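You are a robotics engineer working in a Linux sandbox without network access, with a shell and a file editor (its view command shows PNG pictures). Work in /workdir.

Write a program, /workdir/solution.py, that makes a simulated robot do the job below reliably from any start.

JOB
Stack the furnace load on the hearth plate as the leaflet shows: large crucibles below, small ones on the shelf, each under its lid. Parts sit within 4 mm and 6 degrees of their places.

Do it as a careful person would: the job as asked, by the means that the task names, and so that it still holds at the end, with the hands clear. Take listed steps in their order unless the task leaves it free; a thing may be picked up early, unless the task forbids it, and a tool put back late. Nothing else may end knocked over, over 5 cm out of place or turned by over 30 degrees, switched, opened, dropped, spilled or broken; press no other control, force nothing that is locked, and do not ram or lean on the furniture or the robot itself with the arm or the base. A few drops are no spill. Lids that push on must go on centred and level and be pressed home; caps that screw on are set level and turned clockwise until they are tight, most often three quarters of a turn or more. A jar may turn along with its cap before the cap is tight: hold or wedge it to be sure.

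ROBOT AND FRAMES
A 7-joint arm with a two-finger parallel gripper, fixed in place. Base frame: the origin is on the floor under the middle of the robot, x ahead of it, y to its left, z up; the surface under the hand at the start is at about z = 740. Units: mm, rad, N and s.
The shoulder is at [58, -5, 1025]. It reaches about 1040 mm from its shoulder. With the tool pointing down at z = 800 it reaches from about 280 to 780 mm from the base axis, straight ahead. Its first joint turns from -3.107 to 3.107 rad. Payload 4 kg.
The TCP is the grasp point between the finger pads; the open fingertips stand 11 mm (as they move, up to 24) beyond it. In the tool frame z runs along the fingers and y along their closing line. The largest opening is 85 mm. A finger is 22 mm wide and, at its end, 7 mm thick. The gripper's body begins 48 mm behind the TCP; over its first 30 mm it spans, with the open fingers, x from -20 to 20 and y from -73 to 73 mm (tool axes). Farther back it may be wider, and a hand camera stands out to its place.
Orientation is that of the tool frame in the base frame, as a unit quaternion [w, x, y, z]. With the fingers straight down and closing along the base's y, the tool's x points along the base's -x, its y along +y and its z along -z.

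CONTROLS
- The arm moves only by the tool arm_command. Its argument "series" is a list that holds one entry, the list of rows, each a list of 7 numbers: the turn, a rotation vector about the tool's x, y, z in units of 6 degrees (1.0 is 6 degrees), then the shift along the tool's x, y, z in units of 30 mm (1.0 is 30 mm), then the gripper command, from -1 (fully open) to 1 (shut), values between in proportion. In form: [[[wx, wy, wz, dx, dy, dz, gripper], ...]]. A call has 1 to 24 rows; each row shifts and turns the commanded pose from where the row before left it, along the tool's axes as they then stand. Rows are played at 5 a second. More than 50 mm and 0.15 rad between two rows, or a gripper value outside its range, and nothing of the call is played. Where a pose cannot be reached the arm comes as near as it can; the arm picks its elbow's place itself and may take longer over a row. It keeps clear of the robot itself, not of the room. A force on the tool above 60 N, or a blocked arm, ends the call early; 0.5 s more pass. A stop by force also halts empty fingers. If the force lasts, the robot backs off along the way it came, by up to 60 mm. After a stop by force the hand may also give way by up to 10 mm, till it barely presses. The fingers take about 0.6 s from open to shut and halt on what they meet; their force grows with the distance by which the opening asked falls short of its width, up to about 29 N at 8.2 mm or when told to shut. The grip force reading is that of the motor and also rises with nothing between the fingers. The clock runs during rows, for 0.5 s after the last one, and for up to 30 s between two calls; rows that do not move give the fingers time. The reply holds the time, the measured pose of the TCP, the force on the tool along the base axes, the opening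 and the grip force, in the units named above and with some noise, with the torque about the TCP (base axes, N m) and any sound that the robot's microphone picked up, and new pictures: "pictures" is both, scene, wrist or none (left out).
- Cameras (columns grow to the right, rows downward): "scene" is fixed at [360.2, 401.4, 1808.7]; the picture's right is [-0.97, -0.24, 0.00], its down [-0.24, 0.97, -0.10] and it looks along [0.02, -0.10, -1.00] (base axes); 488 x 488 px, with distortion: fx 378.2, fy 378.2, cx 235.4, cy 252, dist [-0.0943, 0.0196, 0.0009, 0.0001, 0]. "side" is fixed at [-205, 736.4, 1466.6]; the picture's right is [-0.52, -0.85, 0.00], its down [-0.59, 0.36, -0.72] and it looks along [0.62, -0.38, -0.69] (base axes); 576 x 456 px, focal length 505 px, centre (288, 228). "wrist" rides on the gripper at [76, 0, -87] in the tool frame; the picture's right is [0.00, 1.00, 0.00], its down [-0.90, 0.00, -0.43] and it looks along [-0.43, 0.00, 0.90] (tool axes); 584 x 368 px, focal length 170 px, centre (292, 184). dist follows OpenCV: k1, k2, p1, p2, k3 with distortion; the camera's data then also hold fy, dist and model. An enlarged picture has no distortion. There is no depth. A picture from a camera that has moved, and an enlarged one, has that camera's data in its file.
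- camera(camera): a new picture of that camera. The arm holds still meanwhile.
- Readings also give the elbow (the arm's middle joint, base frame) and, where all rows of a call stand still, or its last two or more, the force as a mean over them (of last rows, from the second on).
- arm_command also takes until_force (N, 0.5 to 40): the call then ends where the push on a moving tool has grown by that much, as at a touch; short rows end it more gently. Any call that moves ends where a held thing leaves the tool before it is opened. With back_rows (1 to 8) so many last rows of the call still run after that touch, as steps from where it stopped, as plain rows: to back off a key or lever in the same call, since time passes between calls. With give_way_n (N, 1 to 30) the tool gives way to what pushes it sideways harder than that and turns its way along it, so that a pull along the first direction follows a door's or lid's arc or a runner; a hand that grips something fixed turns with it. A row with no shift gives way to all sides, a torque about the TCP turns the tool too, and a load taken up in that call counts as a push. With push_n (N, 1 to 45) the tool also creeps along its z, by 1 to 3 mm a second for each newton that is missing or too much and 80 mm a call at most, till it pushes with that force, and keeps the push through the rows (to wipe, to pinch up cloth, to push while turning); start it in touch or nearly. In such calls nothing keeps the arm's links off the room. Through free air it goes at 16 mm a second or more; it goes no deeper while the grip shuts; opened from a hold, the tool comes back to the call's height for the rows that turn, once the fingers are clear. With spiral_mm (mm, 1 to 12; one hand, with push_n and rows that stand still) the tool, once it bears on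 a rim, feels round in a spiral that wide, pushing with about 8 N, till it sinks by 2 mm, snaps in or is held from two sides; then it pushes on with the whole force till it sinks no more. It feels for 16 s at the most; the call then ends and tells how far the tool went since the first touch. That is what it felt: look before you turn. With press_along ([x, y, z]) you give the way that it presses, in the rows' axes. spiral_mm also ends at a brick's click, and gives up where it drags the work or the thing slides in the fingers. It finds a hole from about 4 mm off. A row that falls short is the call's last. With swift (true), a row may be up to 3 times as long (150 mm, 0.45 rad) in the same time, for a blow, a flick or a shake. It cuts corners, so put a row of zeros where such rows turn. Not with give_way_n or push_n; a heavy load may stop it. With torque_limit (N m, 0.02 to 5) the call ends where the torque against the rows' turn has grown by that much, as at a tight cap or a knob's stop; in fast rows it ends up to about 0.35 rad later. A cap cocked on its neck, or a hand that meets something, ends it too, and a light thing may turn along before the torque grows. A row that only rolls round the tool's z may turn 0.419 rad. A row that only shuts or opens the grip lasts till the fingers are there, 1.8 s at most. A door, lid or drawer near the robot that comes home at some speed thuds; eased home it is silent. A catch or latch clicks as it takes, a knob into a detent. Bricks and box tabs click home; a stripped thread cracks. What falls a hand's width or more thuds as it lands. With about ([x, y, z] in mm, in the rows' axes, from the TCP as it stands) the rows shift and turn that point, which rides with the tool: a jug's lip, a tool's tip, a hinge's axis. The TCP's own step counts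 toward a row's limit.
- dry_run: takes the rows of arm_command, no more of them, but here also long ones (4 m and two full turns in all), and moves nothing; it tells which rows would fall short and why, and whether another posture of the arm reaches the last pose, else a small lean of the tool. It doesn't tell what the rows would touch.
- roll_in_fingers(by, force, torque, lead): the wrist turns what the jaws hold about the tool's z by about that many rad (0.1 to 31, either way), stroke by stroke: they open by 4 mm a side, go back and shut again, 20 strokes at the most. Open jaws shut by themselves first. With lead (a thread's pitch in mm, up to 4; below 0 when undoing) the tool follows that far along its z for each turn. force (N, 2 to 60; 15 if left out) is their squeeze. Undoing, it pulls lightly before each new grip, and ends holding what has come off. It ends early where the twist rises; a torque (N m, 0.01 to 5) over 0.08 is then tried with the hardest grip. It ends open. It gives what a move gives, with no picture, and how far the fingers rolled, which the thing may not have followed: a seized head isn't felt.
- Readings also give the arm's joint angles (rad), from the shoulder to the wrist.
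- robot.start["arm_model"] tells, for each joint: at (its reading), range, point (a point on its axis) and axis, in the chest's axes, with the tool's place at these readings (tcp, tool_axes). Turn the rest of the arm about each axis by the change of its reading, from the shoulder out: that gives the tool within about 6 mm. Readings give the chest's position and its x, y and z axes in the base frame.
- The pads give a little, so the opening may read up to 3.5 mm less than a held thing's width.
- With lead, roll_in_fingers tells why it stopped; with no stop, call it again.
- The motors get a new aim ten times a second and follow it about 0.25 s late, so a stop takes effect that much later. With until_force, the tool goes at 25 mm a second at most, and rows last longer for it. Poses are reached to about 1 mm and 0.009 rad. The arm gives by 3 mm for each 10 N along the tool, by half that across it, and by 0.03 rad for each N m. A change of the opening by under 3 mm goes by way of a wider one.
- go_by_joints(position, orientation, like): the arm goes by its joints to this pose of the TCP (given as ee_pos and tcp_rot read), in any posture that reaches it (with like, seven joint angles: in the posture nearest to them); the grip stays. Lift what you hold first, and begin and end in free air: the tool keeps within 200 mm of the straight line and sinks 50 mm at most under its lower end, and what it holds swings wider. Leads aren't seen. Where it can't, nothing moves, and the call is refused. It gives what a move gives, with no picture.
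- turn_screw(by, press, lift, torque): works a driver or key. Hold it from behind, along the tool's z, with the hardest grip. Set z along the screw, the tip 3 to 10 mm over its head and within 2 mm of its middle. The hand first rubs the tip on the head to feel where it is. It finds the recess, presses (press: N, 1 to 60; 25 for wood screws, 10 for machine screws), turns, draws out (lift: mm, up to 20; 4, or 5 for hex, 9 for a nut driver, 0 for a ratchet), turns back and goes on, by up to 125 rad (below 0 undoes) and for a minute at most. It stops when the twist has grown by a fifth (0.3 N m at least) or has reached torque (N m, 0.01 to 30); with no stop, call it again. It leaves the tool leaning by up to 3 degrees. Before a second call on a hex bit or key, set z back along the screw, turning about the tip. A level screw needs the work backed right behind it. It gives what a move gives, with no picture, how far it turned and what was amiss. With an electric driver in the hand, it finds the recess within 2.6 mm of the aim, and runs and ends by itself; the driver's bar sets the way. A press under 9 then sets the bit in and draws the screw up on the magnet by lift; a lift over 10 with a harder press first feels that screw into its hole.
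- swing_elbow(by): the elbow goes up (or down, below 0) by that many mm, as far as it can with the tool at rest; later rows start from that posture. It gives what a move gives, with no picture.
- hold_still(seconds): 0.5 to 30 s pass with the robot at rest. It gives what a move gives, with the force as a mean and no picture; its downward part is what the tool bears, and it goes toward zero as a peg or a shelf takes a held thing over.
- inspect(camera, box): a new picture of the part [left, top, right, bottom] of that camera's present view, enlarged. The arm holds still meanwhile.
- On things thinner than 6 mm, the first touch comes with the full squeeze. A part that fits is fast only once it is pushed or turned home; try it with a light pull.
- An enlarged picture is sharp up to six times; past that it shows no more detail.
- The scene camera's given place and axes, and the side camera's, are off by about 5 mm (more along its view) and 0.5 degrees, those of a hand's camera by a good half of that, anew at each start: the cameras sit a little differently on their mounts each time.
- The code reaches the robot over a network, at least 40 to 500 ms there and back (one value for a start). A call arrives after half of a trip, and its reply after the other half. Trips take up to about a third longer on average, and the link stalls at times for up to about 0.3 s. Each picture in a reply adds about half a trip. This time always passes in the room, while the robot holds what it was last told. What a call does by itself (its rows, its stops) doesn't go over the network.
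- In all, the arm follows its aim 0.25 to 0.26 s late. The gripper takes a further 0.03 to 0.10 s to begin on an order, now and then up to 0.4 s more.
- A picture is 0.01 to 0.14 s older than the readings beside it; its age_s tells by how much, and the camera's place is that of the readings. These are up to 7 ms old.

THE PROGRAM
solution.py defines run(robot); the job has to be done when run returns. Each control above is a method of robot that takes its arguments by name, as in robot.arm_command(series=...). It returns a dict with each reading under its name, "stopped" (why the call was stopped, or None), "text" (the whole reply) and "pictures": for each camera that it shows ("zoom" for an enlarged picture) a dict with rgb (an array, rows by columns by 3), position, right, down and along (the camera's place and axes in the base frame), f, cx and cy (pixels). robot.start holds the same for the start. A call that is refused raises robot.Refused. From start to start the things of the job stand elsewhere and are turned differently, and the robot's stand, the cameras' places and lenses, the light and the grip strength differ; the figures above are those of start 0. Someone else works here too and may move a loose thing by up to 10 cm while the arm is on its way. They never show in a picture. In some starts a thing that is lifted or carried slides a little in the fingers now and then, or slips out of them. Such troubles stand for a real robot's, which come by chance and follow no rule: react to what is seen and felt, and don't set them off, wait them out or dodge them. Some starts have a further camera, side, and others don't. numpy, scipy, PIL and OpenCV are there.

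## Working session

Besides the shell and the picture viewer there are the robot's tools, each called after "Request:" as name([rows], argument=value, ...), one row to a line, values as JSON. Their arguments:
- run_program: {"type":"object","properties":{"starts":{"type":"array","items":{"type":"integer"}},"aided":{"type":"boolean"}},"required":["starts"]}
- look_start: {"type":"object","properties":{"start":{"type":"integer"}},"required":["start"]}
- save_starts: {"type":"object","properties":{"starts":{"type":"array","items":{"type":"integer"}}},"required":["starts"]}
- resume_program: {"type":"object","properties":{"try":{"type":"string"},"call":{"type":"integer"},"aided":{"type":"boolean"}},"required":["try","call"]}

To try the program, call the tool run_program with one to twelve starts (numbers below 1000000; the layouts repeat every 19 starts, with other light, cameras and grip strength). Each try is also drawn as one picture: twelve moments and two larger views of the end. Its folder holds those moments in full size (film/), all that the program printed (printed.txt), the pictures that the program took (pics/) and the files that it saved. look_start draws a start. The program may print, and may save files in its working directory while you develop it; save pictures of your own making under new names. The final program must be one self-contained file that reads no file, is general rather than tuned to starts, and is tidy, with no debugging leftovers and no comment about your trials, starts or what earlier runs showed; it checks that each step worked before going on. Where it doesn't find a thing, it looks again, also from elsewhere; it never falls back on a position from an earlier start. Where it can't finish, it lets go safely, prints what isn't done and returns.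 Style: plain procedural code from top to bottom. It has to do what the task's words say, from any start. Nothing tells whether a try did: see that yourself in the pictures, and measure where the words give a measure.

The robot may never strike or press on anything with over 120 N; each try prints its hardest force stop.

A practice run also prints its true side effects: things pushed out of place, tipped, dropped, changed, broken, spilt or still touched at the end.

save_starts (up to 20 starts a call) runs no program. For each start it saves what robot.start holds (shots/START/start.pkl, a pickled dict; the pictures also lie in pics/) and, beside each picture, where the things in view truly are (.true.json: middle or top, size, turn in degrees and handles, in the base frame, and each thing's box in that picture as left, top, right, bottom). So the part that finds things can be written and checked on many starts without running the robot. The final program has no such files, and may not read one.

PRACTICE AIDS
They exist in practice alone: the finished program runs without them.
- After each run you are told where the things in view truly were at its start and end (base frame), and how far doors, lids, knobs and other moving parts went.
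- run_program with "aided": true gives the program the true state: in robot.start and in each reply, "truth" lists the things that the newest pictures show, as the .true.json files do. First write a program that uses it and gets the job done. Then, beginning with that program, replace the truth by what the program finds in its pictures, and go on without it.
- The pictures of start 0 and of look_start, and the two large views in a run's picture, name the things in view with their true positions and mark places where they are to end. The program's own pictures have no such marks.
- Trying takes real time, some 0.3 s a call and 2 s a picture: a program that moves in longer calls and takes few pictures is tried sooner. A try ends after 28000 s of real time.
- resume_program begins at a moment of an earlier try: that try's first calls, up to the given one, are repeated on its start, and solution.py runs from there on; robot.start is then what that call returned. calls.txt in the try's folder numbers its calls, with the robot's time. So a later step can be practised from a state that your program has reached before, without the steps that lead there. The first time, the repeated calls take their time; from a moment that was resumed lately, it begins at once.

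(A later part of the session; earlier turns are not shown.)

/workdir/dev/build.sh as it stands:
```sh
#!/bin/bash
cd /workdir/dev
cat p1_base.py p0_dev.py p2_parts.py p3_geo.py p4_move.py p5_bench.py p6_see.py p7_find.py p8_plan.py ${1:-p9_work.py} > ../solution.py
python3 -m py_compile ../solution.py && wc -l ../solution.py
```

```bash
cd /workdir/dev; cat p7_find.py p8_plan.py
```

```text
# ---------------------------------------------------------------- finding the parts

def tint(job, view):
    """The picture's blue-to-red ratio against the bench's. Overexposure hides some of the red."""
    blue = view.blue - job.bench_blue
    return blue - view.glare * np.maximum(blue + 0.3, 0.1 * ramp(-blue, 0.4, 0.48))


def materials(job, view):
    """For each pixel, its brightness against the bench's and how much it looks like each material."""
    blue, light = tint(job, view), view.light / job.bench_light
    no_brass = ramp(blue, -1.15, -1.0)
    pale = ramp(-blue, 0.13, 0.22) * ramp(blue, -0.62, -0.52)
    return {"light": light, "bench": ramp(blue, -0.22, -0.13), "white": pale * ramp(light, 0.7, 1.0),
            "grey": pale * ramp(-light, -1.6, -1.3), "glare": view.glare * no_brass,
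            "tan": ramp(-blue, 0.48, 0.58) * no_brass * ramp(light, 0.5, 0.7)}


def top_view(job, view, middle, half, z):
    """The picture's materials spread on a level plane in 1 mm cells."""
    points = grid(at_height(middle, z), job.right, np.arange(-half[0], half[0], 1.0), np.arange(-half[1], half[1], 1.0))
    pixels = project(view, points)
    coarse = in_sight(view, points[::4, ::4]).astype(np.uint8)
    seen = cv2.resize(cv2.erode(coarse, np.ones((3, 3), np.uint8)), points.shape[1::-1], interpolation=cv2.INTER_NEAREST)
    return SimpleNamespace(points=points, seen=seen.astype(np.float32),
                           **{name: sample(image, pixels) for name, image in materials(job, view).items()})


def round_scores(job, view, top, kind):
    """For the cells where it is worth trying, how much the picture looks like that part standing there."""
    shape = SHAPES[kind]
    origin = top.points[0, 0]
    to_cells = np.column_stack([job.right, job.ahead, UP])
    eye = (view.place - origin) @ to_cells
    (r0, z0), (r1, z1) = shape.pieces[0][1], max(shape.pieces[0])
    rows, columns = np.mgrid[0:top.seen.shape[0]:2, 0:top.seen.shape[1]:2]
    feet = np.column_stack([columns.ravel(), rows.ravel()]).astype(float)
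    material = top.tan if shape.tan else top.white
    spokes = np.column_stack([np.cos(np.arange(24) * np.pi / 12), np.sin(np.arange(24) * np.pi / 12)])

    def read(image, feet, z, offsets):
        return sample(image, 0.5 + eye[:2] + (feet[:, None] + offsets - eye[:2]) * eye[2] / (eye[2] - np.reshape(z, (-1, 1))))

    hopeful = [read(material * top.seen, batch, z1, (r1 - 1.5) * spokes[::4]).mean(1) > 0.6
               for batch in np.array_split(feet, len(feet) // 30000 + 1)]
    feet = feet[np.concatenate(hopeful)][:30000]
    if not len(feet):
        return feet, np.zeros(0)
    s0, s1 = eye[2] / (eye[2] - z0), eye[2] / (eye[2] - z1)
    away = feet - eye[:2]
    upper = (away @ spokes.T * (s1 - s0) + r1 * s1 - r0 * s0 > 0)[..., None]
    edge = eye[:2] + np.where(upper, (away[:, None] + r1 * spokes) * s1, (away[:, None] + r0 * spokes) * s0)
    inner, outer = (edge + 0.5 + d * spokes for d in (-1.8, 2.2))
    differs = np.maximum(1 - sample(material, outer), ramp(sample(top.light, inner) / sample(top.light, outer), 1.3, 1.7))
    seen = sample(top.seen, outer) * (outer > 0).all(-1) * (outer < top.seen.shape[::-1]).all(-1)
    scores = (sample(material, inner) * differs * seen).sum(1) / np.maximum(seen.sum(1), 19)
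    scores *= ramp(sample(top.bench, edge + 5 * spokes).mean(1), 0.1, 0.25)
    rim = np.median(read(top.light, feet, z1, (r1 - 1.5) * spokes), axis=1)
    if shape.bore:
        mouth = read(top.light, feet, z1, 0.6 * shape.bore[0] * spokes)
        scores *= ramp(rim / np.percentile(mouth, 70, axis=1), 1.1, 1.25) * ramp(rim, 1.1, 1.4)
    elif shape.tan:
        shaft = read(material, feet, np.linspace(5, z1, 12), np.zeros((12, 2)))
        scores *= ramp(shaft.mean(1), 0.6, 0.9)
    else:
        face = np.concatenate([share * r1 * spokes[::2] for share in (0.1, 0.3, 0.5, 0.7)])
        scores *= ramp(np.percentile(read(top.light, feet, z1, face), 5, axis=1) / rim, 0.45, 0.6) * ramp(rim, 1.1, 1.4)
        scores *= ramp(read(material, feet, z1, face).mean(1), 0.7, 0.9)
    return origin + feet @ to_cells[:, :2].T, scores


def spot_round_parts(job, view, kinds):
    """The round parts that one view seems to show standing on the bench, as (score, part, view)."""
    top = top_view(job, view, view.middle, (340, 260), job.table)
    spotted = []
    for kind in kinds:
        feet, scores = round_scores(job, view, top, kind)
        while len(scores) and scores.max() > 0.35:
            best = scores.argmax()
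            near = flat(feet - feet[best]) < 2.9
            foot = np.average(feet[near], axis=0, weights=scores[near] ** 8)
            if fixture_distance(job, foot + 10 * UP) > 5:
                part, support = fit_pose(view, make_part(kind, foot), (2, 2, 0, 0, 0, 0), reaches=(3.0, 1.5))
                log("spot", kind, foot, scores[best], support, level=2)  # DEV
                if support > 0.8 - (0 if part.shape.tan else 0.27 * scores[best]):
                    spotted.append((scores[best] * support, part, view))
            scores = np.where(flat(feet - foot) < 20, 0, scores)
    return spotted


def spot_plate(job, views, kind):
    """Finds a plate lying on the bench by its colour and size, and tells its ends apart by their holes."""
    shape = SHAPES[kind]
    middle = (job.wall - 560) * job.right + (job.front + 230) * job.ahead
    tops = [top_view(job, view, middle, (560, 260), job.table + shape.top) for view in views]
    fitting = sum(top.seen * (np.maximum(top.tan, top.glare) if shape.tan else top.grey) for top in tops)
    likeness = (fitting / np.maximum(sum(top.seen for top in tops), 1))[::4, ::4].astype(np.float32)
    cells = grid(np.zeros(3), level(0.0), *[np.arange(-132.0, 133.0, 4.0)] * 2)
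    best = (0.0, None, None)
    for angle in np.radians(np.arange(0, 180, 2.0)):
        beyond = (abs(cells @ turn(angle * UP))[..., :2] - shape.half).max(-1)
        inside, band = beyond < 0, (beyond > 2) & (beyond < 12)
        scores = cv2.filter2D(likeness, -1, inside / inside.sum() - band / band.sum(), borderType=cv2.BORDER_CONSTANT)
        if scores.max() > best[0]:
            best = (scores.max(), angle, tops[0].points[::4, ::4].reshape(-1, 3)[scores.argmax()])
    if best[0] < 0.45:
        return None
    fits = []
    for heading in heading_of(job.right) + best[1] + np.array([0, np.pi]):
        plate = make_part(kind, at_height(best[2], job.table), heading)
        view = max(views, key=lambda v: len(outline(v, plate)[0]))
        plate = search_pose(view, plate, (8, 8, 0, 0, 0, 0.04))
        fits.append(fit_pose(view, plate, (5, 5, 5, 0, 0, 0.05), reaches=(3, 2, 1.2)))
    plate, support = max(fits, key=lambda fit: fit[1])
    log("plate", kind, plate.foot, best[0], [f[1] for f in fits])  # DEV
    plate.foot[2] = job.table
    return plate if support > 0.6 else None


def parts_of(job, kind):
    return [part for part in job.parts if part.kind == kind]


def loose_parts(job):
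    return [part for part in job.parts if part.seat is None and part is not job.hearth]


def lacking(job):
    return [kind for kind, shape in SHAPES.items() if len(parts_of(job, kind)) < shape.count]


def forget(job, part):
    job.parts = [other for other in job.parts if other is not part]


def has_gone(job, view, part):
    """Whether the view shows bare bench where the part should be."""
    covered = silhouette(view, [part], -3) > 0
    return covered.sum() > 150 and (tint(job, view)[covered] > -0.12).mean() > 0.15


def update_parts(job, views):
    """Drops the loose parts that have left their places and adds those that are lacking and in view."""
    for part in job.parts:
        if part.seat is None and part is not job.hearth and any(has_gone(job, view, part) for view in views):
            log("gone", part.kind, part.foot)  # DEV
            forget(job, part)
    if "shelf" in lacking(job):
        job.parts += filter(None, [spot_plate(job, views, "shelf")])
    kinds = [kind for kind in lacking(job) if kind not in PLATES]
    spotted = [item for view in views for item in spot_round_parts(job, view, kinds)] if kinds else []
    for score, part, view in sorted(spotted, key=lambda item: -item[0]):
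        own = silhouette(view, [part]) > 0
        room = min(part_distance(other, part.foot + 7 * UP) for other in job.parts)
        if (part.kind in lacking(job) and room > part.shape.radius - 4 and silhouette(view, job.parts)[own].mean() < 0.5
                and not any(has_gone(job, other, part) for other in views)):
            log("found", part.kind, part.foot, score)  # DEV
            job.parts.append(part)
    update_clutter(job, views)


def update_clutter(job, views):
    """Maps what else lies on the bench: all that is neither bare bench nor a known part."""
    strange, bare = np.zeros((2, *job.clutter.shape), bool)
    for view in views:
        pixels, seen = project(view, job.cells), in_sight(view, job.cells)
        known = sample(silhouette(view, job.parts, 5), pixels) > 0
        blue = sample(tint(job, view), pixels) > -0.18
        strange |= seen & ~blue & ~known & ~job.was_bare
        bare |= seen & blue
    job.was_bare |= bare
    job.clutter = (job.clutter | strange) & ~bare
    solid = (job.clutter & (fixture_distance(job, job.cells) > 12)).astype(np.uint8)
    job.clutter_gaps = []
    for breadth, height in ((3, 26.0), (33, 120.0)):
        things = cv2.morphologyEx(solid, cv2.MORPH_OPEN, np.ones((breadth, breadth), np.uint8), borderValue=0)
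        job.clutter_gaps.append((height, CELL * cv2.distanceTransform(1 - things, cv2.DIST_L2, 5).clip(0, 99)))


# ---------------------------------------------------------------- planning

def reach_margin(tcp, axes):
    """About how far a pose lies inside what the arm reaches with ease; below 0 it lies outside."""
    arm = tcp - WRIST_TO_TCP * axes[:, 2] - SHOULDER
    span, out = np.linalg.norm(arm), level(heading_of(arm))
    droop = np.arccos(np.clip((span ** 2 + FOREARM ** 2 - UPPER_ARM ** 2) / (2 * span * FOREARM), -1, 1))
    pitch = np.arctan2(arm[2], flat(arm)) - droop
    along = (np.cos(pitch) * out + np.sin(pitch) * UP) @ axes[:, 2]
    under = (np.sin(pitch) * out - np.cos(pitch) * UP) @ axes[:, 2]
    return min(718 - span, span - 300, 200 * (under - 0.3), 200 * (along + 0.4),
               200 * (2.3 - abs(side_angle(tcp, axes))))


def box_points(low, high, pitch):
    steps = [np.linspace(a, b, int(np.ceil((b - a) / pitch)) + 1) for a, b in zip(low, high)]
    points = np.stack(np.meshgrid(*steps), -1).reshape(-1, 3)
    return points[((points == low) | (points == high)).any(1)]


def hand_points(opening):
    """Points on the fingers, the hand, its camera and the wrist, in the tool frame."""
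    boxes = [*hand_boxes(opening), *np.array(HAND_BOXES, float)]
    return np.concatenate([box_points(low, high, 4.5 if high[2] > -20 else 9.0) for low, high in boxes]
                          + [ring(0, 0, z, radius, np.arange(28) * np.pi / 14)[0] for radius, z in HAND_RINGS])


def room_distance(job, points, skip=None):
    """How far each point is from the bench, the fixtures and the parts; 30 mm at the most."""
    distance = np.minimum(np.minimum(points[..., 2] - job.table, fixture_distance(job, points)), 30.0)
    for part in job.parts:
        if part is not skip:
            near = points[..., 2] < part.foot[2] + part.shape.height + 30
            near[near] = flat(points[near] - middle_of(part)) < max(part.shape.radius, part.shape.height / 2) + 30
            distance[near] = np.minimum(distance[near], part_distance(part, points[near]))
    return distance


def clutter_distance(job, points):
    cell = ((points - job.cells[0, 0]) @ np.column_stack([job.ahead, job.right]) / CELL).round().astype(int)
    rows, columns = np.moveaxis(np.clip(cell, 0, np.array(job.clutter.shape) - 1), -1, 0)
    return np.min([np.hypot(gaps[rows, columns], np.maximum(points[..., 2] - job.table - height, 0))
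                   for height, gaps in job.clutter_gaps], 0)


def cruising_pose(job, pose, cloud):
    """The pose raised until all of cloud (tool frame) is above whatever may stand around there."""
    tcp, axes = pose
    tops = [part.foot[2] + part.shape.height for part in job.parts
            if part is not job.load and flat(part.foot - tcp) < part.shape.radius + 90]
    lowest = max(tops + [job.table + SHAPES["prop"].height]) + 16
    return at_height(tcp, max(tcp[2], lowest - (cloud @ axes[2]).min())), axes


def way_is_clear(job, poses, cloud, berth):
    for start, goal in zip(poses, poses[1:]):
        swing = abs(side_angle(*goal) - side_angle(*start))
        for share in np.linspace(0, 1, 2 + int(np.linalg.norm(goal[0] - start[0]) / 20 + swing * 5))[1:]:
            tcp, axes = pose_between(start, goal, share)
            points = tcp + cloud @ axes.T
            if reach_margin(tcp, axes) < min(-6, reach_margin(*start)):
                return False
            if min(room_distance(job, points, job.load).min(), clutter_distance(job, points).min()) < berth:
                return False
    return True


def moving_points(job):
    """Points on the hand and its load, in the tool frame."""
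    clouds = [hand_points(job.opening)]
    if job.load:
        corners = (np.concatenate(hulls(job.load)) - job.tcp) @ job.axes
        clouds.append(box_points(corners.min(0), corners.max(0), 9.0) if job.load.kind in PLATES else corners)
    return np.concatenate(clouds)


def travel(job, pose):
    """Goes up, over and round all obstacles to the cruising height above a pose. Tells whether it got there."""
    cloud = moving_points(job)
    start, goal = cruising_pose(job, (job.tcp, job.axes), cloud), cruising_pose(job, pose, cloud)
    detours = [[(tcp + rise * UP - pull * job.ahead, axes)]
               for tcp, axes in (start, pose_between(start, goal, 0.5), goal)
               for pull in (0, 70, 140, 240, -80) for rise in (0, 35, 80, 170)]
    detours.sort(key=lambda via: np.linalg.norm(via[0][0] - start[0]) + np.linalg.norm(via[0][0] - goal[0]))
    detours = [[]] + detours
    for berth in (12.0, 5.0, 1.5):
        via = next((via for via in detours if way_is_clear(job, [start, *via, goal], cloud, berth)), None)
        if via is not None:
            log("travel", goal[0], "via", [v[0] for v in via], berth, level=2)  # DEV
            for stop in [start, *via, goal]:
                if (stop is goal or np.linalg.norm(stop[0] - job.tcp) > 3) and not move(job, *stop):
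                    return False
                raise_elbow(job)
            return True
    log("NO WAY", start[0], goal[0])  # DEV
    return False


def grasp_pose(shape, foot, heading, lean, width):
    axes = hand_axes(heading, lean)
    tips = shape.grip + 11 * abs(np.sin(lean))
    return foot + shape.pinch * UP + axes[:, 2] * ((shape.pinch - tips) / np.cos(lean) - fingertip(width)), axes


def upright_foot(part):
    """Where the part's foot would be if it stood upright, with the piece that is gripped where it is now."""
    height = (part.shape.grip + part.shape.height) / 2
    return on_part(part, [0, 0, height]) - height * UP


def make_seat(support, offset, depth):
    """A place for a part: its foot's offset in the support's frame, and how deep it sinks in there."""
    return SimpleNamespace(support=support, offset=offset, depth=depth, checked=False)


def seat_foot(seat):
    return on_part(seat.support, seat.offset)


def bench_seat(foot, heading=0.0):
    return make_seat(SimpleNamespace(kind="bench", foot=foot, axes=turn(heading * UP)), np.zeros(3), 0.0)


def pose_merit(job, pose, cloud, part, foot):
    """How good a pose is for gripping or leaving a part at foot; minus infinity if it won't do."""
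    tcp, axes = pose
    load_bottom = ((foot - tcp) @ axes)[None]
    margin = min(reach_margin(*pose), reach_margin(*cruising_pose(job, pose, load_bottom)))
    if margin < 0:
        return -np.inf
    points = tcp + cloud @ axes.T
    clearance = room_distance(job, points, part).min()
    if clearance < 1.0:
        return -np.inf
    eye = tcp + axes @ CAMERA_PLACE + 25 * UP
    sight = room_distance(job, foot + np.linspace(0.2, 0.8, 12)[:, None] * (eye - foot), part).min()
    return (min(clearance, clutter_distance(job, points).min() + 1, 9) + 0.1 * min(sight, 15)
            + 0.04 * min(margin, 40) - 0.7 * abs(side_angle(tcp, axes)))


def plan_transfer(job, part, seat):
    """The best way to hold a part so that it can be both picked up and set on the seat, or None."""
    shape = part.shape
    if part.kind == "shelf":
        own, there = heading_of(part.axes[:, 0]), heading_of(seat.support.axes[:, 0])
        holds = [(2 * HANDLE_HALF[1 - k % 2], [own + k * np.pi / 2], [there + k * np.pi / 2], 5.0 * (k % 2))
                 for k in range(4)]
    else:
        holds = [(shape.width, HEADINGS, HEADINGS, 0.0)]
    best, plan = -8.0, None
    for width, pick_headings, place_headings, cost in holds:
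        ends = ((upright_foot(part), hand_points(width + APPROACH_GAP), pick_headings),
                (seat_foot(seat), hand_points(width + RELEASE_GAP), place_headings))
        for lean in LEANS:
            handicap = cost + (14 if lean < 0 else 9) * abs(lean)
            if best > 2 * 12 - handicap:
                continue
            (pick_merit, pick), (place_merit, place) = (
                max((pose_merit(job, grasp_pose(shape, foot, h, lean, width), cloud, part, foot), h) for h in headings)
                for foot, cloud, headings in ends)
            if pick_merit + place_merit - handicap > best:
                best = pick_merit + place_merit - handicap
                plan = SimpleNamespace(part=part, seat=seat, width=width, lean=lean, pick=pick, place=place)
                plan.dev = (pick_merit, place_merit)  # DEV
    return plan


def easy_to_grip(job, part, foot):
    """Whether the hand has ample room to grip a round part that stands at foot."""
    shape, cloud = part.shape, hand_points(part.shape.width + APPROACH_GAP)
    return any(pose_merit(job, grasp_pose(shape, foot, heading, lean, shape.width), cloud, part, foot) > 6.0
               for lean in LEANS[:6] for heading in HEADINGS)


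def finished_stack(job):
    """The parts as they will stand on the hearth plate in the end."""
    parts = [job.hearth]
    for kind, support_kind, places, rise, _ in STEPS:
        parts += [make_part(kind, on_part(support, (x, y, rise)), heading_of(job.hearth.axes[:, 0]))
                  for support in parts if support.kind == support_kind for x, y in places]
    return parts


def open_spots(job, part):
    """Spots of bare bench, nearest to the part first, where it will be easy to grip also with the stack finished."""
    others = [other for other in loose_parts(job) if other is not part]
    later = SimpleNamespace(**{**vars(job), "parts": finished_stack(job) + others})
    bare = cv2.erode(job.was_bare.astype(np.uint8), np.ones((19, 19), np.uint8), borderValue=0)
    spots = job.cells[::9, ::9][bare[::9, ::9] > 0] * (1, 1, 0) + job.table * UP
    room = np.min([part_distance(other, spots + 5 * UP) for other in later.parts], 0)
    spots = spots[(room > 50) & (flat(spots - SHOULDER) < 640)]
    return (spot for spot in spots[np.argsort(flat(spots - part.foot))] if easy_to_grip(later, part, spot))


def plan_aside(job, part, away_from):
    """A plan that takes a round part to an open spot of the bench, well away from a given part, or None."""
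    spot = next((spot for spot in open_spots(job, part) if flat(spot - away_from.foot) > 130), None)
    return None if spot is None else plan_transfer(job, part, bench_seat(spot))


def look_at(job, target, distance=340.0, turned=0.0, slant=0.17):
    """Takes the camera to where it sees the target from above, or as nearly so as the arm can."""
    cloud = moving_points(job)
    options = [(abs(lean - slant) + 0.4 * abs(extra) + abs(far - distance) / 300, lean, extra, far)
               for lean in np.arange(-0.3, 0.9, 0.08) for extra in np.arange(-1.2, 1.3, 0.3)
               for far in (distance, distance - 40, distance + 50)]
    for _, lean, extra, far in sorted(options):
        axes = hand_axes(heading_of(job.ahead) + turned + extra, lean)
        tcp = target - axes @ (far * np.array([-0.174, 0.0, 0.985]) + CAMERA_PLACE)
        pose = cruising_pose(job, (tcp, axes), cloud)
        if reach_margin(*pose) > 10 and room_distance(job, pose[0] + cloud @ axes.T, job.load).min() > 25:
            return travel(job, pose)
    return False


def picture_of_bench(job, middle, half):
    across, along = half[0] * job.axes[:, 1], half[1] * level(hand_heading(job.axes))
    view = close_up(job, np.array([middle + across, middle - across, middle + along, middle - along]))
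    view.middle = middle
    return view


def scan_bench(job, offset=0.0):
    """Pictures of the bench within the arm's reach, tile by tile."""
    columns = np.linspace(-380, job.wall - 150, int(np.ceil((job.wall + 230) / 230)) + 1) - offset
    tiles = [(u, 140 + offset) for u in columns] + [(u, 380 - offset) for u in columns[::-1]]
    views = []
    for u, v in tiles:
        middle = u * job.right + (job.front + v) * job.ahead + job.table * UP
        if look_at(job, middle):
            views.append(picture_of_bench(job, middle, (270, 170)))
    return views


def survey(job):
    """Finds the bench, the plates and the loose parts, and calibrates the wrist camera on the hearth plate."""
    first = [make_view(job, picture, name == "wrist") for name, picture in job.robot.start["pictures"].items()]
    job.wrist_view = next(view for view in first if view.on_wrist)
    find_bench(job, first)
    find_leaflets(job, first)
    job.cells = grid(job.table * UP, job.right, np.arange(-800, job.wall, CELL), np.arange(job.front + 8, job.back, CELL))
    job.clutter, job.was_bare = np.zeros((2, *job.cells.shape[:2]), bool)
    update_clutter(job, [])
    for offset in (0.0, 70.0):
        views = scan_bench(job, offset)
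        learn_bench_colour(job, views)
        find_leaflets(job, first + views)
        job.hearth = spot_plate(job, views, "hearth plate")
        if job.hearth is None:
            continue
        job.parts = [job.hearth]
        close = [close_up(job, hulls(job.hearth)[0])
                 for turned, slant in ((-1.3, 0.0), (0.0, 0.5), (1.3, 0.0), (0.0, -0.1))
                 if look_at(job, job.hearth.foot + 20 * UP, 230.0, turned, slant)]
        update_parts(job, views)
        if calibrate(job, views + close):
            job.parts = [job.hearth]
            job.clutter[:] = job.was_bare[:] = False
            update_parts(job, views)
            return
    raise Trouble("the hearth plate was not found")
```

```bash
cd /workdir/dev; cat p9_work.py; ./build.sh
```

```text
# ---------------------------------------------------------------- keeping track of the parts

def adopt(part, fitted):
    part.foot, part.axes = fitted.foot, fitted.axes


def look_around(job, point):
    """A picture of the bench round a point; tells whether all loose parts there are as they were known."""
    before = {part.identity for part in job.parts}
    update_parts(job, [picture_of_bench(job, at_height(point, job.table), (170, 110))])
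    return before == {part.identity for part in job.parts}


def underside(part):
    return min(corners[:, 2].min() for corners in hulls(part)) if tilt_of(part) >= FALLEN else part.foot[2]


def stray_blobs(job, view, shape):
    """Points on the plates or the bench where the view shows something unknown of this shape's colour and size."""
    images = materials(job, view)
    likeness = images["tan"] if shape.tan else images["white"] * ramp(images["light"], 1.1, 1.3)
    known = silhouette(view, [part for part in job.parts if part.shape.tan == shape.tan and part is not job.hearth], 2)
    mask = cv2.morphologyEx(((likeness > 0.5) & (known == 0)).astype(np.uint8), cv2.MORPH_OPEN, np.ones((5, 5), np.uint8))
    _, _, stats, centres = cv2.connectedComponentsWithStats(mask)
    plates = sorted((part for part in job.parts if part.kind in PLATES), key=lambda plate: -plate.foot[2])
    for area, (column, row) in zip(stats[1:, cv2.CC_STAT_AREA], centres[1:] + 0.5):
        ray = view.axes @ [(column - view.cx) / view.f, (row - view.cy) / view.f, 1]
        for plate in plates + [None]:
            z = plate.foot[2] + plate.shape.top if plate else job.table
            distance = (z + 0.8 * shape.radius - view.place[2]) / ray[2]
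            point = at_height(view.place + distance * ray, z)
            if plate is None or part_distance(plate, point - UP) < 0:
                break
        size = area * (distance / view.f) ** 2 / (2 * shape.radius * max(shape.height, 1.5 * shape.radius))
        if 0.25 < size < 1.8 and point @ job.ahead > job.front and fixture_distance(job, point + 10 * UP) > 3:
            yield point


def fit_fallen(job, kind, point):
    """Takes a close look at a point and fits the part there in each way that it may lie. None if it isn't there."""
    shape = SHAPES[kind]
    for turned in (0.0, 1.2):
        if not look_at(job, point + 10 * UP, 190.0, turned, 0.25):
            continue
        view = picture_of_bench(job, point + 10 * UP, (70, 70))
        point = min([*stray_blobs(job, view, shape), point + 25 * job.ahead], key=lambda p: flat(p - point))
        fits = []
        for tilt in np.radians(shape.rests):
            for heading in HEADINGS if 0.1 < tilt < 3 else [0.0]:
                guess = make_part(kind, point)
                guess.axes = turn(heading * UP) @ turn([0, tilt, 0])
                guess.foot = guess.foot + at_height(point - middle_of(guess), point[2] - underside(guess))
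                guess = search_pose(view, guess, (11, 11, 0, 0, 0, 0.13), others=job.parts)
                fits.append(fit_pose(view, guess, (3, 3, 1, 0.03, 0.03, 0.1), others=job.parts))
        fits = [fit for fit in fits if len(outline(view, fit[0], job.parts)[0]) > 45] or [(None, 0.0)]
        part, support = max(fits, key=lambda fit: fit[1])
        log("fallen", kind, point, sorted([(round(float(f[1]), 2), round(np.degrees(tilt_of(f[0]))), round(np.degrees(heading_of(f[0].axes[:, 2])))) for f in fits if f[0]])[::-1][:5])  # DEV
        snap(job, view, [part] if part else [])  # DEV
        if support > 0.65:
            return part
    return None


def search_for(job, kind, attempt):
    """Looks for a part that is lacking, standing or fallen: round the hand first, then all over the bench."""
    middle, tried = at_height(job.tcp, job.table), []
    travel(job, (job.tcp, job.axes))
    set_fingers(job, FULL_OPENING)
    for turned in (0.0, 1.2, -1.2, None):
        if turned is None:
            views = scan_bench(job, 35.0 * (attempt % 3))
        else:
            views = [picture_of_bench(job, middle, (250, 160))] if look_at(job, middle, 300.0, turned) else []
        update_parts(job, views)
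        blobs = [point for view in views if kind not in PLATES for point in stray_blobs(job, view, SHAPES[kind])]
        for point in sorted(blobs, key=lambda point: flat(point - middle))[:8]:
            if kind in lacking(job) and all(flat(point - other) > 20 for other in tried):
                tried.append(point)
                job.parts += filter(None, [fit_fallen(job, kind, point)])
        if kind not in lacking(job):
            return


def locate(job, view, part, span):
    """Fits a standing part to a picture, up to span away from where it was thought to be."""
    turning = span / 150 if part.kind in PLATES else 0
    found = search_pose(view, part, (span, span, 0, 0, 0, turning), others=job.parts)
    found, support = fit_pose(view, found, (3, 3, 0.1, 0, 0, turning), others=job.parts)
    log("locate", part.kind, found.foot - part.foot, support, level=2)  # DEV
    if support > 0.55:
        adopt(part, found)
    return support > 0.55


def find_stack_again(job):
    """Looks for the hearth plate from several sides, and moves what stands on it along with it."""
    hearth = job.hearth
    for turned in (0.0, 1.2, -1.2):
        if not look_at(job, hearth.foot, 320.0, turned):
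            continue
        view = picture_of_bench(job, hearth.foot, (250, 160))
        if not locate(job, view, hearth, 8.0):
            found = spot_plate(job, [view], hearth.kind)
            if found is None:
                continue
            adopt(hearth, found)
        for part in sorted((part for part in job.parts if part.seat), key=lambda part: part.foot[2]):
            part.foot, part.axes = seat_foot(part.seat), part.seat.support.axes
            locate(job, view, part, 2.0)
        return
    raise Trouble("the hearth plate is no longer to be seen")


# ---------------------------------------------------------------- picking up

def hold(job, part, tcp, axes):
    """Notes where the part sits in the hand, given the hand's pose that goes with the part's."""
    job.load, job.load_foot, job.load_axes = part, (part.foot - tcp) @ axes, axes.T @ part.axes


def still_held(job):
    return job.opening > job.load_width - 3.5


def pick_up(job, plan):
    """Takes a last look at the part from just above it, grips it and checks the grip."""
    part, shape = plan.part, plan.part.shape
    heading = heading_of(part.axes[:, 0])
    tcp, axes = grasp_pose(shape, upright_foot(part), plan.pick, plan.lean, plan.width)
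    above = shape.height - shape.grip + 10
    if not move(job, tcp + above * UP, axes, settle=True):
        return False
    view = close_up(job, np.concatenate(hulls(part)), 12.0)
    found = locate(job, view, part, 6.0)
    snap(job, view, [part])  # DEV
    if not found:
        return False
    plan.pick += wrap(heading_of(part.axes[:, 0]) - heading)
    plan.origin = bench_seat(upright_foot(part), heading_of(part.axes[:, 0]))
    tcp, axes = grasp_pose(shape, upright_foot(part), plan.pick, plan.lean, plan.width)
    bias = view.tcp - job.tcp
    move(job, tcp - bias + (above - 7) * UP, axes)
    if not move(job, tcp - bias + 3 * UP, axes, until_force=5.0):
        return False
    move(job, tcp - bias)
    log("grip at", (job.tcp + bias - tcp) @ axes, "bias", bias, level=2)  # DEV
    set_fingers(job, 0.0)
    log("width", job.opening, job.reply["grasp_force"], np.array(job.reply["contact_force"]), level=2)  # DEV
    if not -4.5 < job.opening - plan.width < 2.5:
        set_fingers(job, plan.width + APPROACH_GAP)
        return False
    hold(job, part, job.tcp + bias, job.axes)
    # The fingers centre and straighten the part along their closing line.
    job.load_foot[1] = 0.0
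    job.load_axes = turn(np.cross(job.load_axes[:, 2], job.load_axes[:, 2] * (1, 0, 1))) @ job.load_axes
    job.load_width = job.opening
    move(job, job.tcp + 14 * UP, step=7.0)
    return True


# ---------------------------------------------------------------- setting down

def see_load(job, view):
    """Measures how the load sits in the fingers, also if it has slid. Tells whether it was seen there."""
    load, frame = job.load, view.tool_axes
    load.foot, load.axes = view.tcp + frame @ job.load_foot, frame @ job.load_axes
    slack = np.array([2, 0.5, 0.5, 0.005, 0.001 * load.shape.height, 0.01 * (load.kind in PLATES)])
    found, support = fit_pose(view, load, slack, frame)
    supports = [support]  # DEV
    if support < 0.9:
        depth = (load.shape.height - load.shape.grip) / 2
        plumb = hand_axes(hand_heading(frame), 0.0)
        slid = search_pose(view, shifted(load, np.array([0, 0, depth, 0, 0, 0]), plumb), (4, 0, depth, 0, 0.12, 0), plumb)
        slid, slid_support = fit_pose(view, slid, slack * (1, 1, 4, 1, 2, 1), frame)
        supports.append(slid_support)  # DEV
        if slid_support > support + 0.04 + 0.012 * np.linalg.norm(slid.foot - found.foot):
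            found, support = slid, slid_support
    log("load", (found.foot - load.foot) @ frame, "tilt", turn_between(load.axes, found.axes) @ load.axes.T @ frame * 57.3, "y", (found.foot - view.tcp) @ frame[:, 1], np.array(supports), level=2)  # DEV
    if support > 0.5:
        adopt(load, found)
        hold(job, load, view.tcp, frame)
    return support > 0.5


def picture_of_seat(job, seat, around):
    rim = ring(*seat_foot(seat) + seat.depth * UP, job.load.shape.radius + around, np.arange(8) * np.pi / 4)[0]
    return close_up(job, np.concatenate([*hulls(job.load), *([] if job.load.kind in PLATES else [rim])]), 8.0)


def support_in_place(job, view, seat, span):
    """Locates what the load is to stand on. False only if the picture shows that it isn't there."""
    if seat.support.kind == "bench" or job.load.kind in PLATES or locate(job, view, seat.support, span):
        return True
    return len(outline(view, seat.support, job.parts)[0]) < 60


def aim(job, seat, offset):
    """The hand's pose that stands the load upright at this offset from its seat."""
    correction = np.cross(job.load.axes[:, 2], seat.support.axes[:, 2])
    if job.load.kind in PLATES:
        correction += wrap(heading_of(seat.support.axes[:, 0]) - heading_of(job.load.axes[:, 0])) * UP
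    axes = turn(correction) @ job.axes
    return seat_foot(seat) + offset - axes @ job.load_foot, axes


def push_down(job, goal):
    """Lowers the load by feel until it stands; tells how far above goal that is."""
    left = (job.load.foot - goal)[2]
    for _ in range(3):
        before = left
        move(job, job.tcp - (left + 1.5) * UP, step=0.9, until_force=4.0)
        left = (job.load.foot - goal)[2]
        log("down", job.load.foot - goal, np.array(job.reply["contact_force"]), bool(job.reply["stopped"]), level=2)  # DEV
        if left < 1.0 or left > before - 0.6:
            break
    return left


def lower_into(job, seat, offset):
    """Steps down to the rim, making up for the arm's errors, and goes on by feel. Tells whether the load sank in."""
    goal = seat_foot(seat) + offset
    if not move(job, *aim(job, seat, offset + (seat.depth + 7) * UP), until_force=8.0):
        return False
    for height in (4.0, 2.5, 1.8, 1.5):
        miss = job.load.foot - goal
        log("miss", height, miss, level=2)  # DEV
        if flat(miss) < 0.55 and miss[2] < seat.depth + 5:
            break
        move(job, job.tcp - miss * (0.6, 0.6, 1) + (seat.depth + height) * UP)
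    if push_down(job, goal) > 2.0:
        return False
    for _ in range(2):
        miss = job.load.foot - seat_foot(seat)
        if flat(miss) > 1.0 and seat.depth > 0:
            move(job, job.tcp - miss * (0.6, 0.6, 0) + 2.0 * UP)
            push_down(job, goal)
    return True


def set_down(job, plan):
    """Carries the load to its seat, lines it up by sight and lowers it until it stands."""
    seat = plan.seat
    pose = grasp_pose(job.load.shape, seat_foot(seat), plan.place, plan.lean, plan.width)
    if not any(still_held(job) and travel(job, pose) for _ in range(2)) or not still_held(job):
        return False
    view = picture_of_seat(job, seat, 20.0)
    see_load(job, view)
    in_place = support_in_place(job, view, seat, 6.0)
    snap(job, view, [job.load, seat.support])  # DEV
    if not in_place and not seat.checked:
        return False
    for ahead, across in ((0, 0), (0, 0), (1.5, 0), (-1.5, 0), (0, 1.5), (0, -1.5)):
        move(job, *aim(job, seat, (seat.depth + 16) * UP), settle=True)
        if not still_held(job):
            return False
        view = picture_of_seat(job, seat, 3.0)
        if see_load(job, view):
            hold(job, job.load, job.tcp, job.axes)
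        if seat.support.kind not in PLATES:
            support_in_place(job, view, seat, 2.0)
        snap(job, view, [job.load, seat.support])  # DEV
        if lower_into(job, seat, ahead * level(plan.place) + across * level(plan.place + np.pi / 2)):
            return True
    return False


def let_go(job, width):
    """Opens the fingers a little, lifts them clear of the part and opens them further."""
    shape, job.load = job.load.shape, None
    set_fingers(job, width + RELEASE_GAP)
    move(job, job.tcp + (shape.height - shape.grip + 12) * UP, step=15.0)
    set_fingers(job, max(width + APPROACH_GAP, 50.0))


def check_seated(job, part, seat):
    """Looks whether the part sits on its seat, if need be from other sides. If not, it counts as loose or lost."""
    for turned in (0.0, 0.9, -0.9):
        part.foot, part.axes, part.seat = seat_foot(seat), seat.support.axes, seat
        if turned and not look_at(job, part.foot, 200.0, turned, 0.3):
            continue
        view = close_up(job, np.concatenate(hulls(part)), 10.0)
        slack = (2, 2, 2, 0.03, 0.03, 0.02 * (part.kind in PLATES))
        found, support = fit_pose(view, part, slack, others=job.parts)
        miss = found.foot - part.foot
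        log("seated", part.kind, miss, "tilt", found.axes[:2, 2] * 57.3, support)  # DEV
        snap(job, view, [found])  # DEV
        if support > 0.55 and flat(miss) < 3.0 and miss[2] < 2.2 and flat(found.axes[:, 2]) < 0.09:
            locate(job, view, part, 2.0)
            part.seat = None if seat.support.kind == "bench" else seat
            return
    part.seat = None
    found = search_pose(view, shifted(part, np.r_[seat.depth / 2 * UP, 0, 0, 0], np.eye(3)), (6, 6, 0, 0.2, 0.2, 0))
    found, support = fit_pose(view, found, (3, 3, 3, 0.1, 0.1, slack[5]), others=job.parts)
    log("NOT SEATED", found.foot - part.foot, found.axes[:2, 2] * 57.3, support)  # DEV
    adopt(part, found)
    if support < 0.6:
        forget(job, part)


# ---------------------------------------------------------------- standing up what has fallen

def waist_of(part):
    piece = part.shape.pieces[0]
    return on_part(part, [0, 0, (piece[0][1] + piece[-1][1]) / 2])


def has_room(job, part, pose, gap):
    """Whether the hand, opened by gap more than a fallen part is wide, can come down to this pose."""
    tcp, axes = pose
    if min(reach_margin(tcp, axes), reach_margin(tcp + 110 * UP, axes)) < 0:
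        return False
    points = tcp + hand_points(2 * part.shape.radius + gap) @ axes.T + 2 * UP
    return min(room_distance(job, points, part).min(), clutter_distance(job, points).min()) > 2.0


def waist_grips(job, part, leans, gap):
    """The poses, with these leans towards or away from its top, that grip a fallen part across its waist."""
    shape, axis = part.shape, part.axes[:, 2]
    slender = shape.height > 2 * shape.radius
    for roll, along, (lean, side) in product((0.0, 0.15, -0.15), (0.0, 0.25, -0.25) if slender else (0.0,), leans):
        axes = turn(roll * axis) @ hand_axes(heading_of(side * axis), lean)
        waist = waist_of(part) + along * shape.height * axis
        lowest_corner = abs(axes[2, :2]) @ (11, shape.radius + 8)
        overlap = min((underside(part) + 2 + lowest_corner - waist[2]) / axes[2, 2], 10)
        pose = waist + axes[:, 2] * (overlap - fingertip(2 * shape.radius)), axes
        if overlap > (0 if slender and not roll else 3) and has_room(job, part, pose, gap):
            yield pose, lean, side


def righting_grips(job, part, gap):
    """Grips from which the hand can tip the part upright, or a quarter turn that way, each with the lean it ends at."""
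    swing = min(tilt_of(part), np.pi / 2)
    leans = [(swing * (share - (side > 0)), side) for share in (0.62, 0.68, 0.55) for side in (1, -1)]
    return [(pose, lean + side * swing) for pose, lean, side in islice(waist_grips(job, part, leans, gap), 6)]


def ways_to_lay(job, part, grips):
    """For these grips, the hand's poses that set the part on an open spot, and how it then lies."""
    for spot in islice(open_spots(job, part), 25 * bool(grips)):
        for pick, lean in grips:
            for heading in HEADINGS:
                axes = hand_axes(heading, lean)
                rotation = axes @ pick[1].T
                laid = SimpleNamespace(**{**vars(part), "axes": rotation @ part.axes})
                laid.foot = laid.foot + at_height(spot - waist_of(laid), job.table - underside(laid))
                tcp = laid.foot + rotation @ (pick[0] - part.foot)
                tips = tcp[2] - fingertip(2 * part.shape.radius) * np.cos(lean) - 11 * abs(np.sin(lean))
                place = tcp + max(job.table + 2 - tips, 0) * UP, axes
                if has_room(job, part, place, APPROACH_GAP):
                    yield pick, place, laid


def plan_righting(job, part, gap):
    """A way to tip a fallen part upright on an open spot, or else to lay it there so that the hand can do that."""
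    leans = list(product(LEANS[:7], (1, -1)))
    turning_grips = [(pose, lean) for pose, lean, _ in islice(waist_grips(job, part, leans, gap), 2)]
    rest = SimpleNamespace(**{**vars(job), "parts": [other for other in job.parts if other is not part]})
    return (next(ways_to_lay(job, part, righting_grips(job, part, gap)), None)
            or next((way for way in ways_to_lay(job, part, turning_grips) if righting_grips(rest, way[2], APPROACH_GAP)), None))


def stand_up(job, part):
    """One move towards getting a fallen part upright. False if the hand cannot get at it."""
    gap, way = next(((gap, way) for gap in (APPROACH_GAP, 7.0) if (way := plan_righting(job, part, gap))), (0, None))
    if way is None:
        return False
    (tcp, axes), place, laid = way
    log("STAND UP", part.kind, part.foot, np.degrees([tilt_of(part), tilt_of(laid)]), "leans", np.arcsin([axes[2, 0], place[1][2, 0]]), "sides", np.array([side_angle(tcp, axes), side_angle(*place)]), "to", laid.foot)  # DEV
    width = 2 * part.shape.radius
    set_fingers(job, width + gap)
    if travel(job, (tcp, axes)) and move(job, tcp + 45 * UP, axes) and move(job, tcp, axes, until_force=5.0):
        set_fingers(job, 0.0)
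        log("width", job.opening, job.tcp - tcp, level=2)  # DEV
        if -6 < job.opening - width < 2.5:
            hold(job, part, job.tcp, job.axes)
            job.load_width = job.opening
            move(job, job.tcp + 14 * UP, step=7.0)
            if travel(job, place) and move(job, place[0] + 12 * UP, place[1]):
                push_down(job, laid.foot)
            elif still_held(job):
                raise Trouble(f"a fallen {part.kind} could not be stood up")
    job.load = None
    set_fingers(job, width + gap)
    move(job, job.tcp + (part.shape.height + 10) * UP, step=15.0)
    forget(job, part)
    return True


# ---------------------------------------------------------------- the job

def transfer(job, plan):
    """One try at taking a part to a seat. What can't be seated is put back where it came from."""
    part = plan.part
    log("PLAN", part.kind, part.foot, "lean", plan.lean, "merits", np.array(plan.dev), "headings", np.degrees([plan.pick, plan.place]), plan.seat.support.kind)  # DEV
    set_fingers(job, plan.width + APPROACH_GAP)
    if not travel(job, grasp_pose(part.shape, part.foot, plan.pick, plan.lean, plan.width)):
        return
    if not look_around(job, part.foot):
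        return
    if not pick_up(job, plan):
        log("PICK FAILED")  # DEV
        travel(job, (job.tcp, job.axes))
        forget(job, part)
        look_around(job, part.foot)
        return
    seat = plan.seat
    if not set_down(job, plan) and still_held(job):
        log("PUT BACK")  # DEV
        plan.seat, plan.place = plan.origin, plan.pick
        if not set_down(job, plan) and still_held(job):
            raise Trouble(f"a {part.kind} could not be set down")
    near_seat = flat(part.foot - seat_foot(plan.seat)) < 15
    if not still_held(job):  # DEV
        log("LOST", part.kind, part.foot, job.opening)  # DEV
    let_go(job, plan.width)
    if near_seat:
        check_seated(job, part, plan.seat)
    else:
        forget(job, part)
    if plan.seat is not seat:
        find_stack_again(job)
        seat.checked = True


def make_room(job):
    """Moves to open spots those small parts that the finished stack would shut in."""
    for part in loose_parts(job):
        later = SimpleNamespace(**{**vars(job), "parts": finished_stack(job)})
        if (part.kind.startswith("small") and tilt_of(part) < FALLEN and flat(part.foot - job.hearth.foot) < 230
                and not easy_to_grip(later, part, part.foot)):
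            plan = plan_aside(job, part, part)
            log("SHUT IN", part.kind, part.foot, bool(plan))  # DEV
            if plan and any(part is other for other in job.parts):
                transfer(job, plan)


def work_on(job, kind, seats):
    """Takes a part of this kind to a seat, or else stands one up, or else clears the way to one."""
    wanted = sorted((part for part in loose_parts(job) if part.kind == kind), key=lambda part: flat(part.foot - job.tcp))
    standing = [part for part in loose_parts(job) if tilt_of(part) < FALLEN]
    plan = next(filter(None, (plan_transfer(job, part, seat) for seat in seats for part in wanted
                              if tilt_of(part) < FALLEN)), None)
    if plan is None and wanted and not any(stand_up(job, part) for part in wanted if tilt_of(part) >= FALLEN):
        near = sorted((part for part in standing if part.kind not in PLATES), key=lambda p: flat(p.foot - wanted[0].foot))
        plan = next(filter(None, (plan_aside(job, part, wanted[0]) for part in near
                                  if flat(part.foot - wanted[0].foot) < 130)), None)
    if plan:
        transfer(job, plan)


def stack(job, kind, seats):
    """Fetches parts of one kind until all these seats are filled."""
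    attempt = 0
    while free := [seat for seat in seats if all(part.seat is not seat for part in job.parts)]:
        if attempt > 2 * len(seats) + 8:
            raise Trouble(f"not every {kind} could be put in its place")
        if kind in lacking(job):
            search_for(job, kind, attempt)
        work_on(job, kind, free)
        attempt += 1


def withdraw(job):
    """Lowers whatever is still held until it stands, and takes the hand up and clear."""
    job.blocks = -np.inf
    if job.load:
        push_down(job, at_height(job.load.foot, job.table))
        let_go(job, job.opening)
    move(job, at_height(job.tcp, max(job.tcp[2], job.table + 230)))


def run(robot):
    job = SimpleNamespace(robot=robot, grip=-1.0, mount=np.zeros(6), table=740.0, parts=[], hearth=None, load=None, blocks=0)
    _JOB[0] = job  # DEV
    take_readings(job, robot.start)
    steps = list(STEPS)
    try:
        survey(job)
        import pickle  # DEV
        pickle.dump({k: v for k, v in vars(job).items() if k not in ("robot", "reply")}, open("job.pkl", "wb"))  # DEV
        while steps:
            kind, support_kind, places, rise, depth = steps[0]
            if kind in ("prop", "shelf"):
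                make_room(job)
            stack(job, kind, [make_seat(support, (x, y, rise), depth)
                              for support in parts_of(job, support_kind) for x, y in places])
            steps.pop(0)
        print("The furnace load is stacked.")
    except (Trouble, robot.Refused) as trouble:
        print(f"Stopped: {trouble}. Steps not done: {', '.join(step[0] for step in steps)}.")
    withdraw(job)
1571 ../solution.py
```

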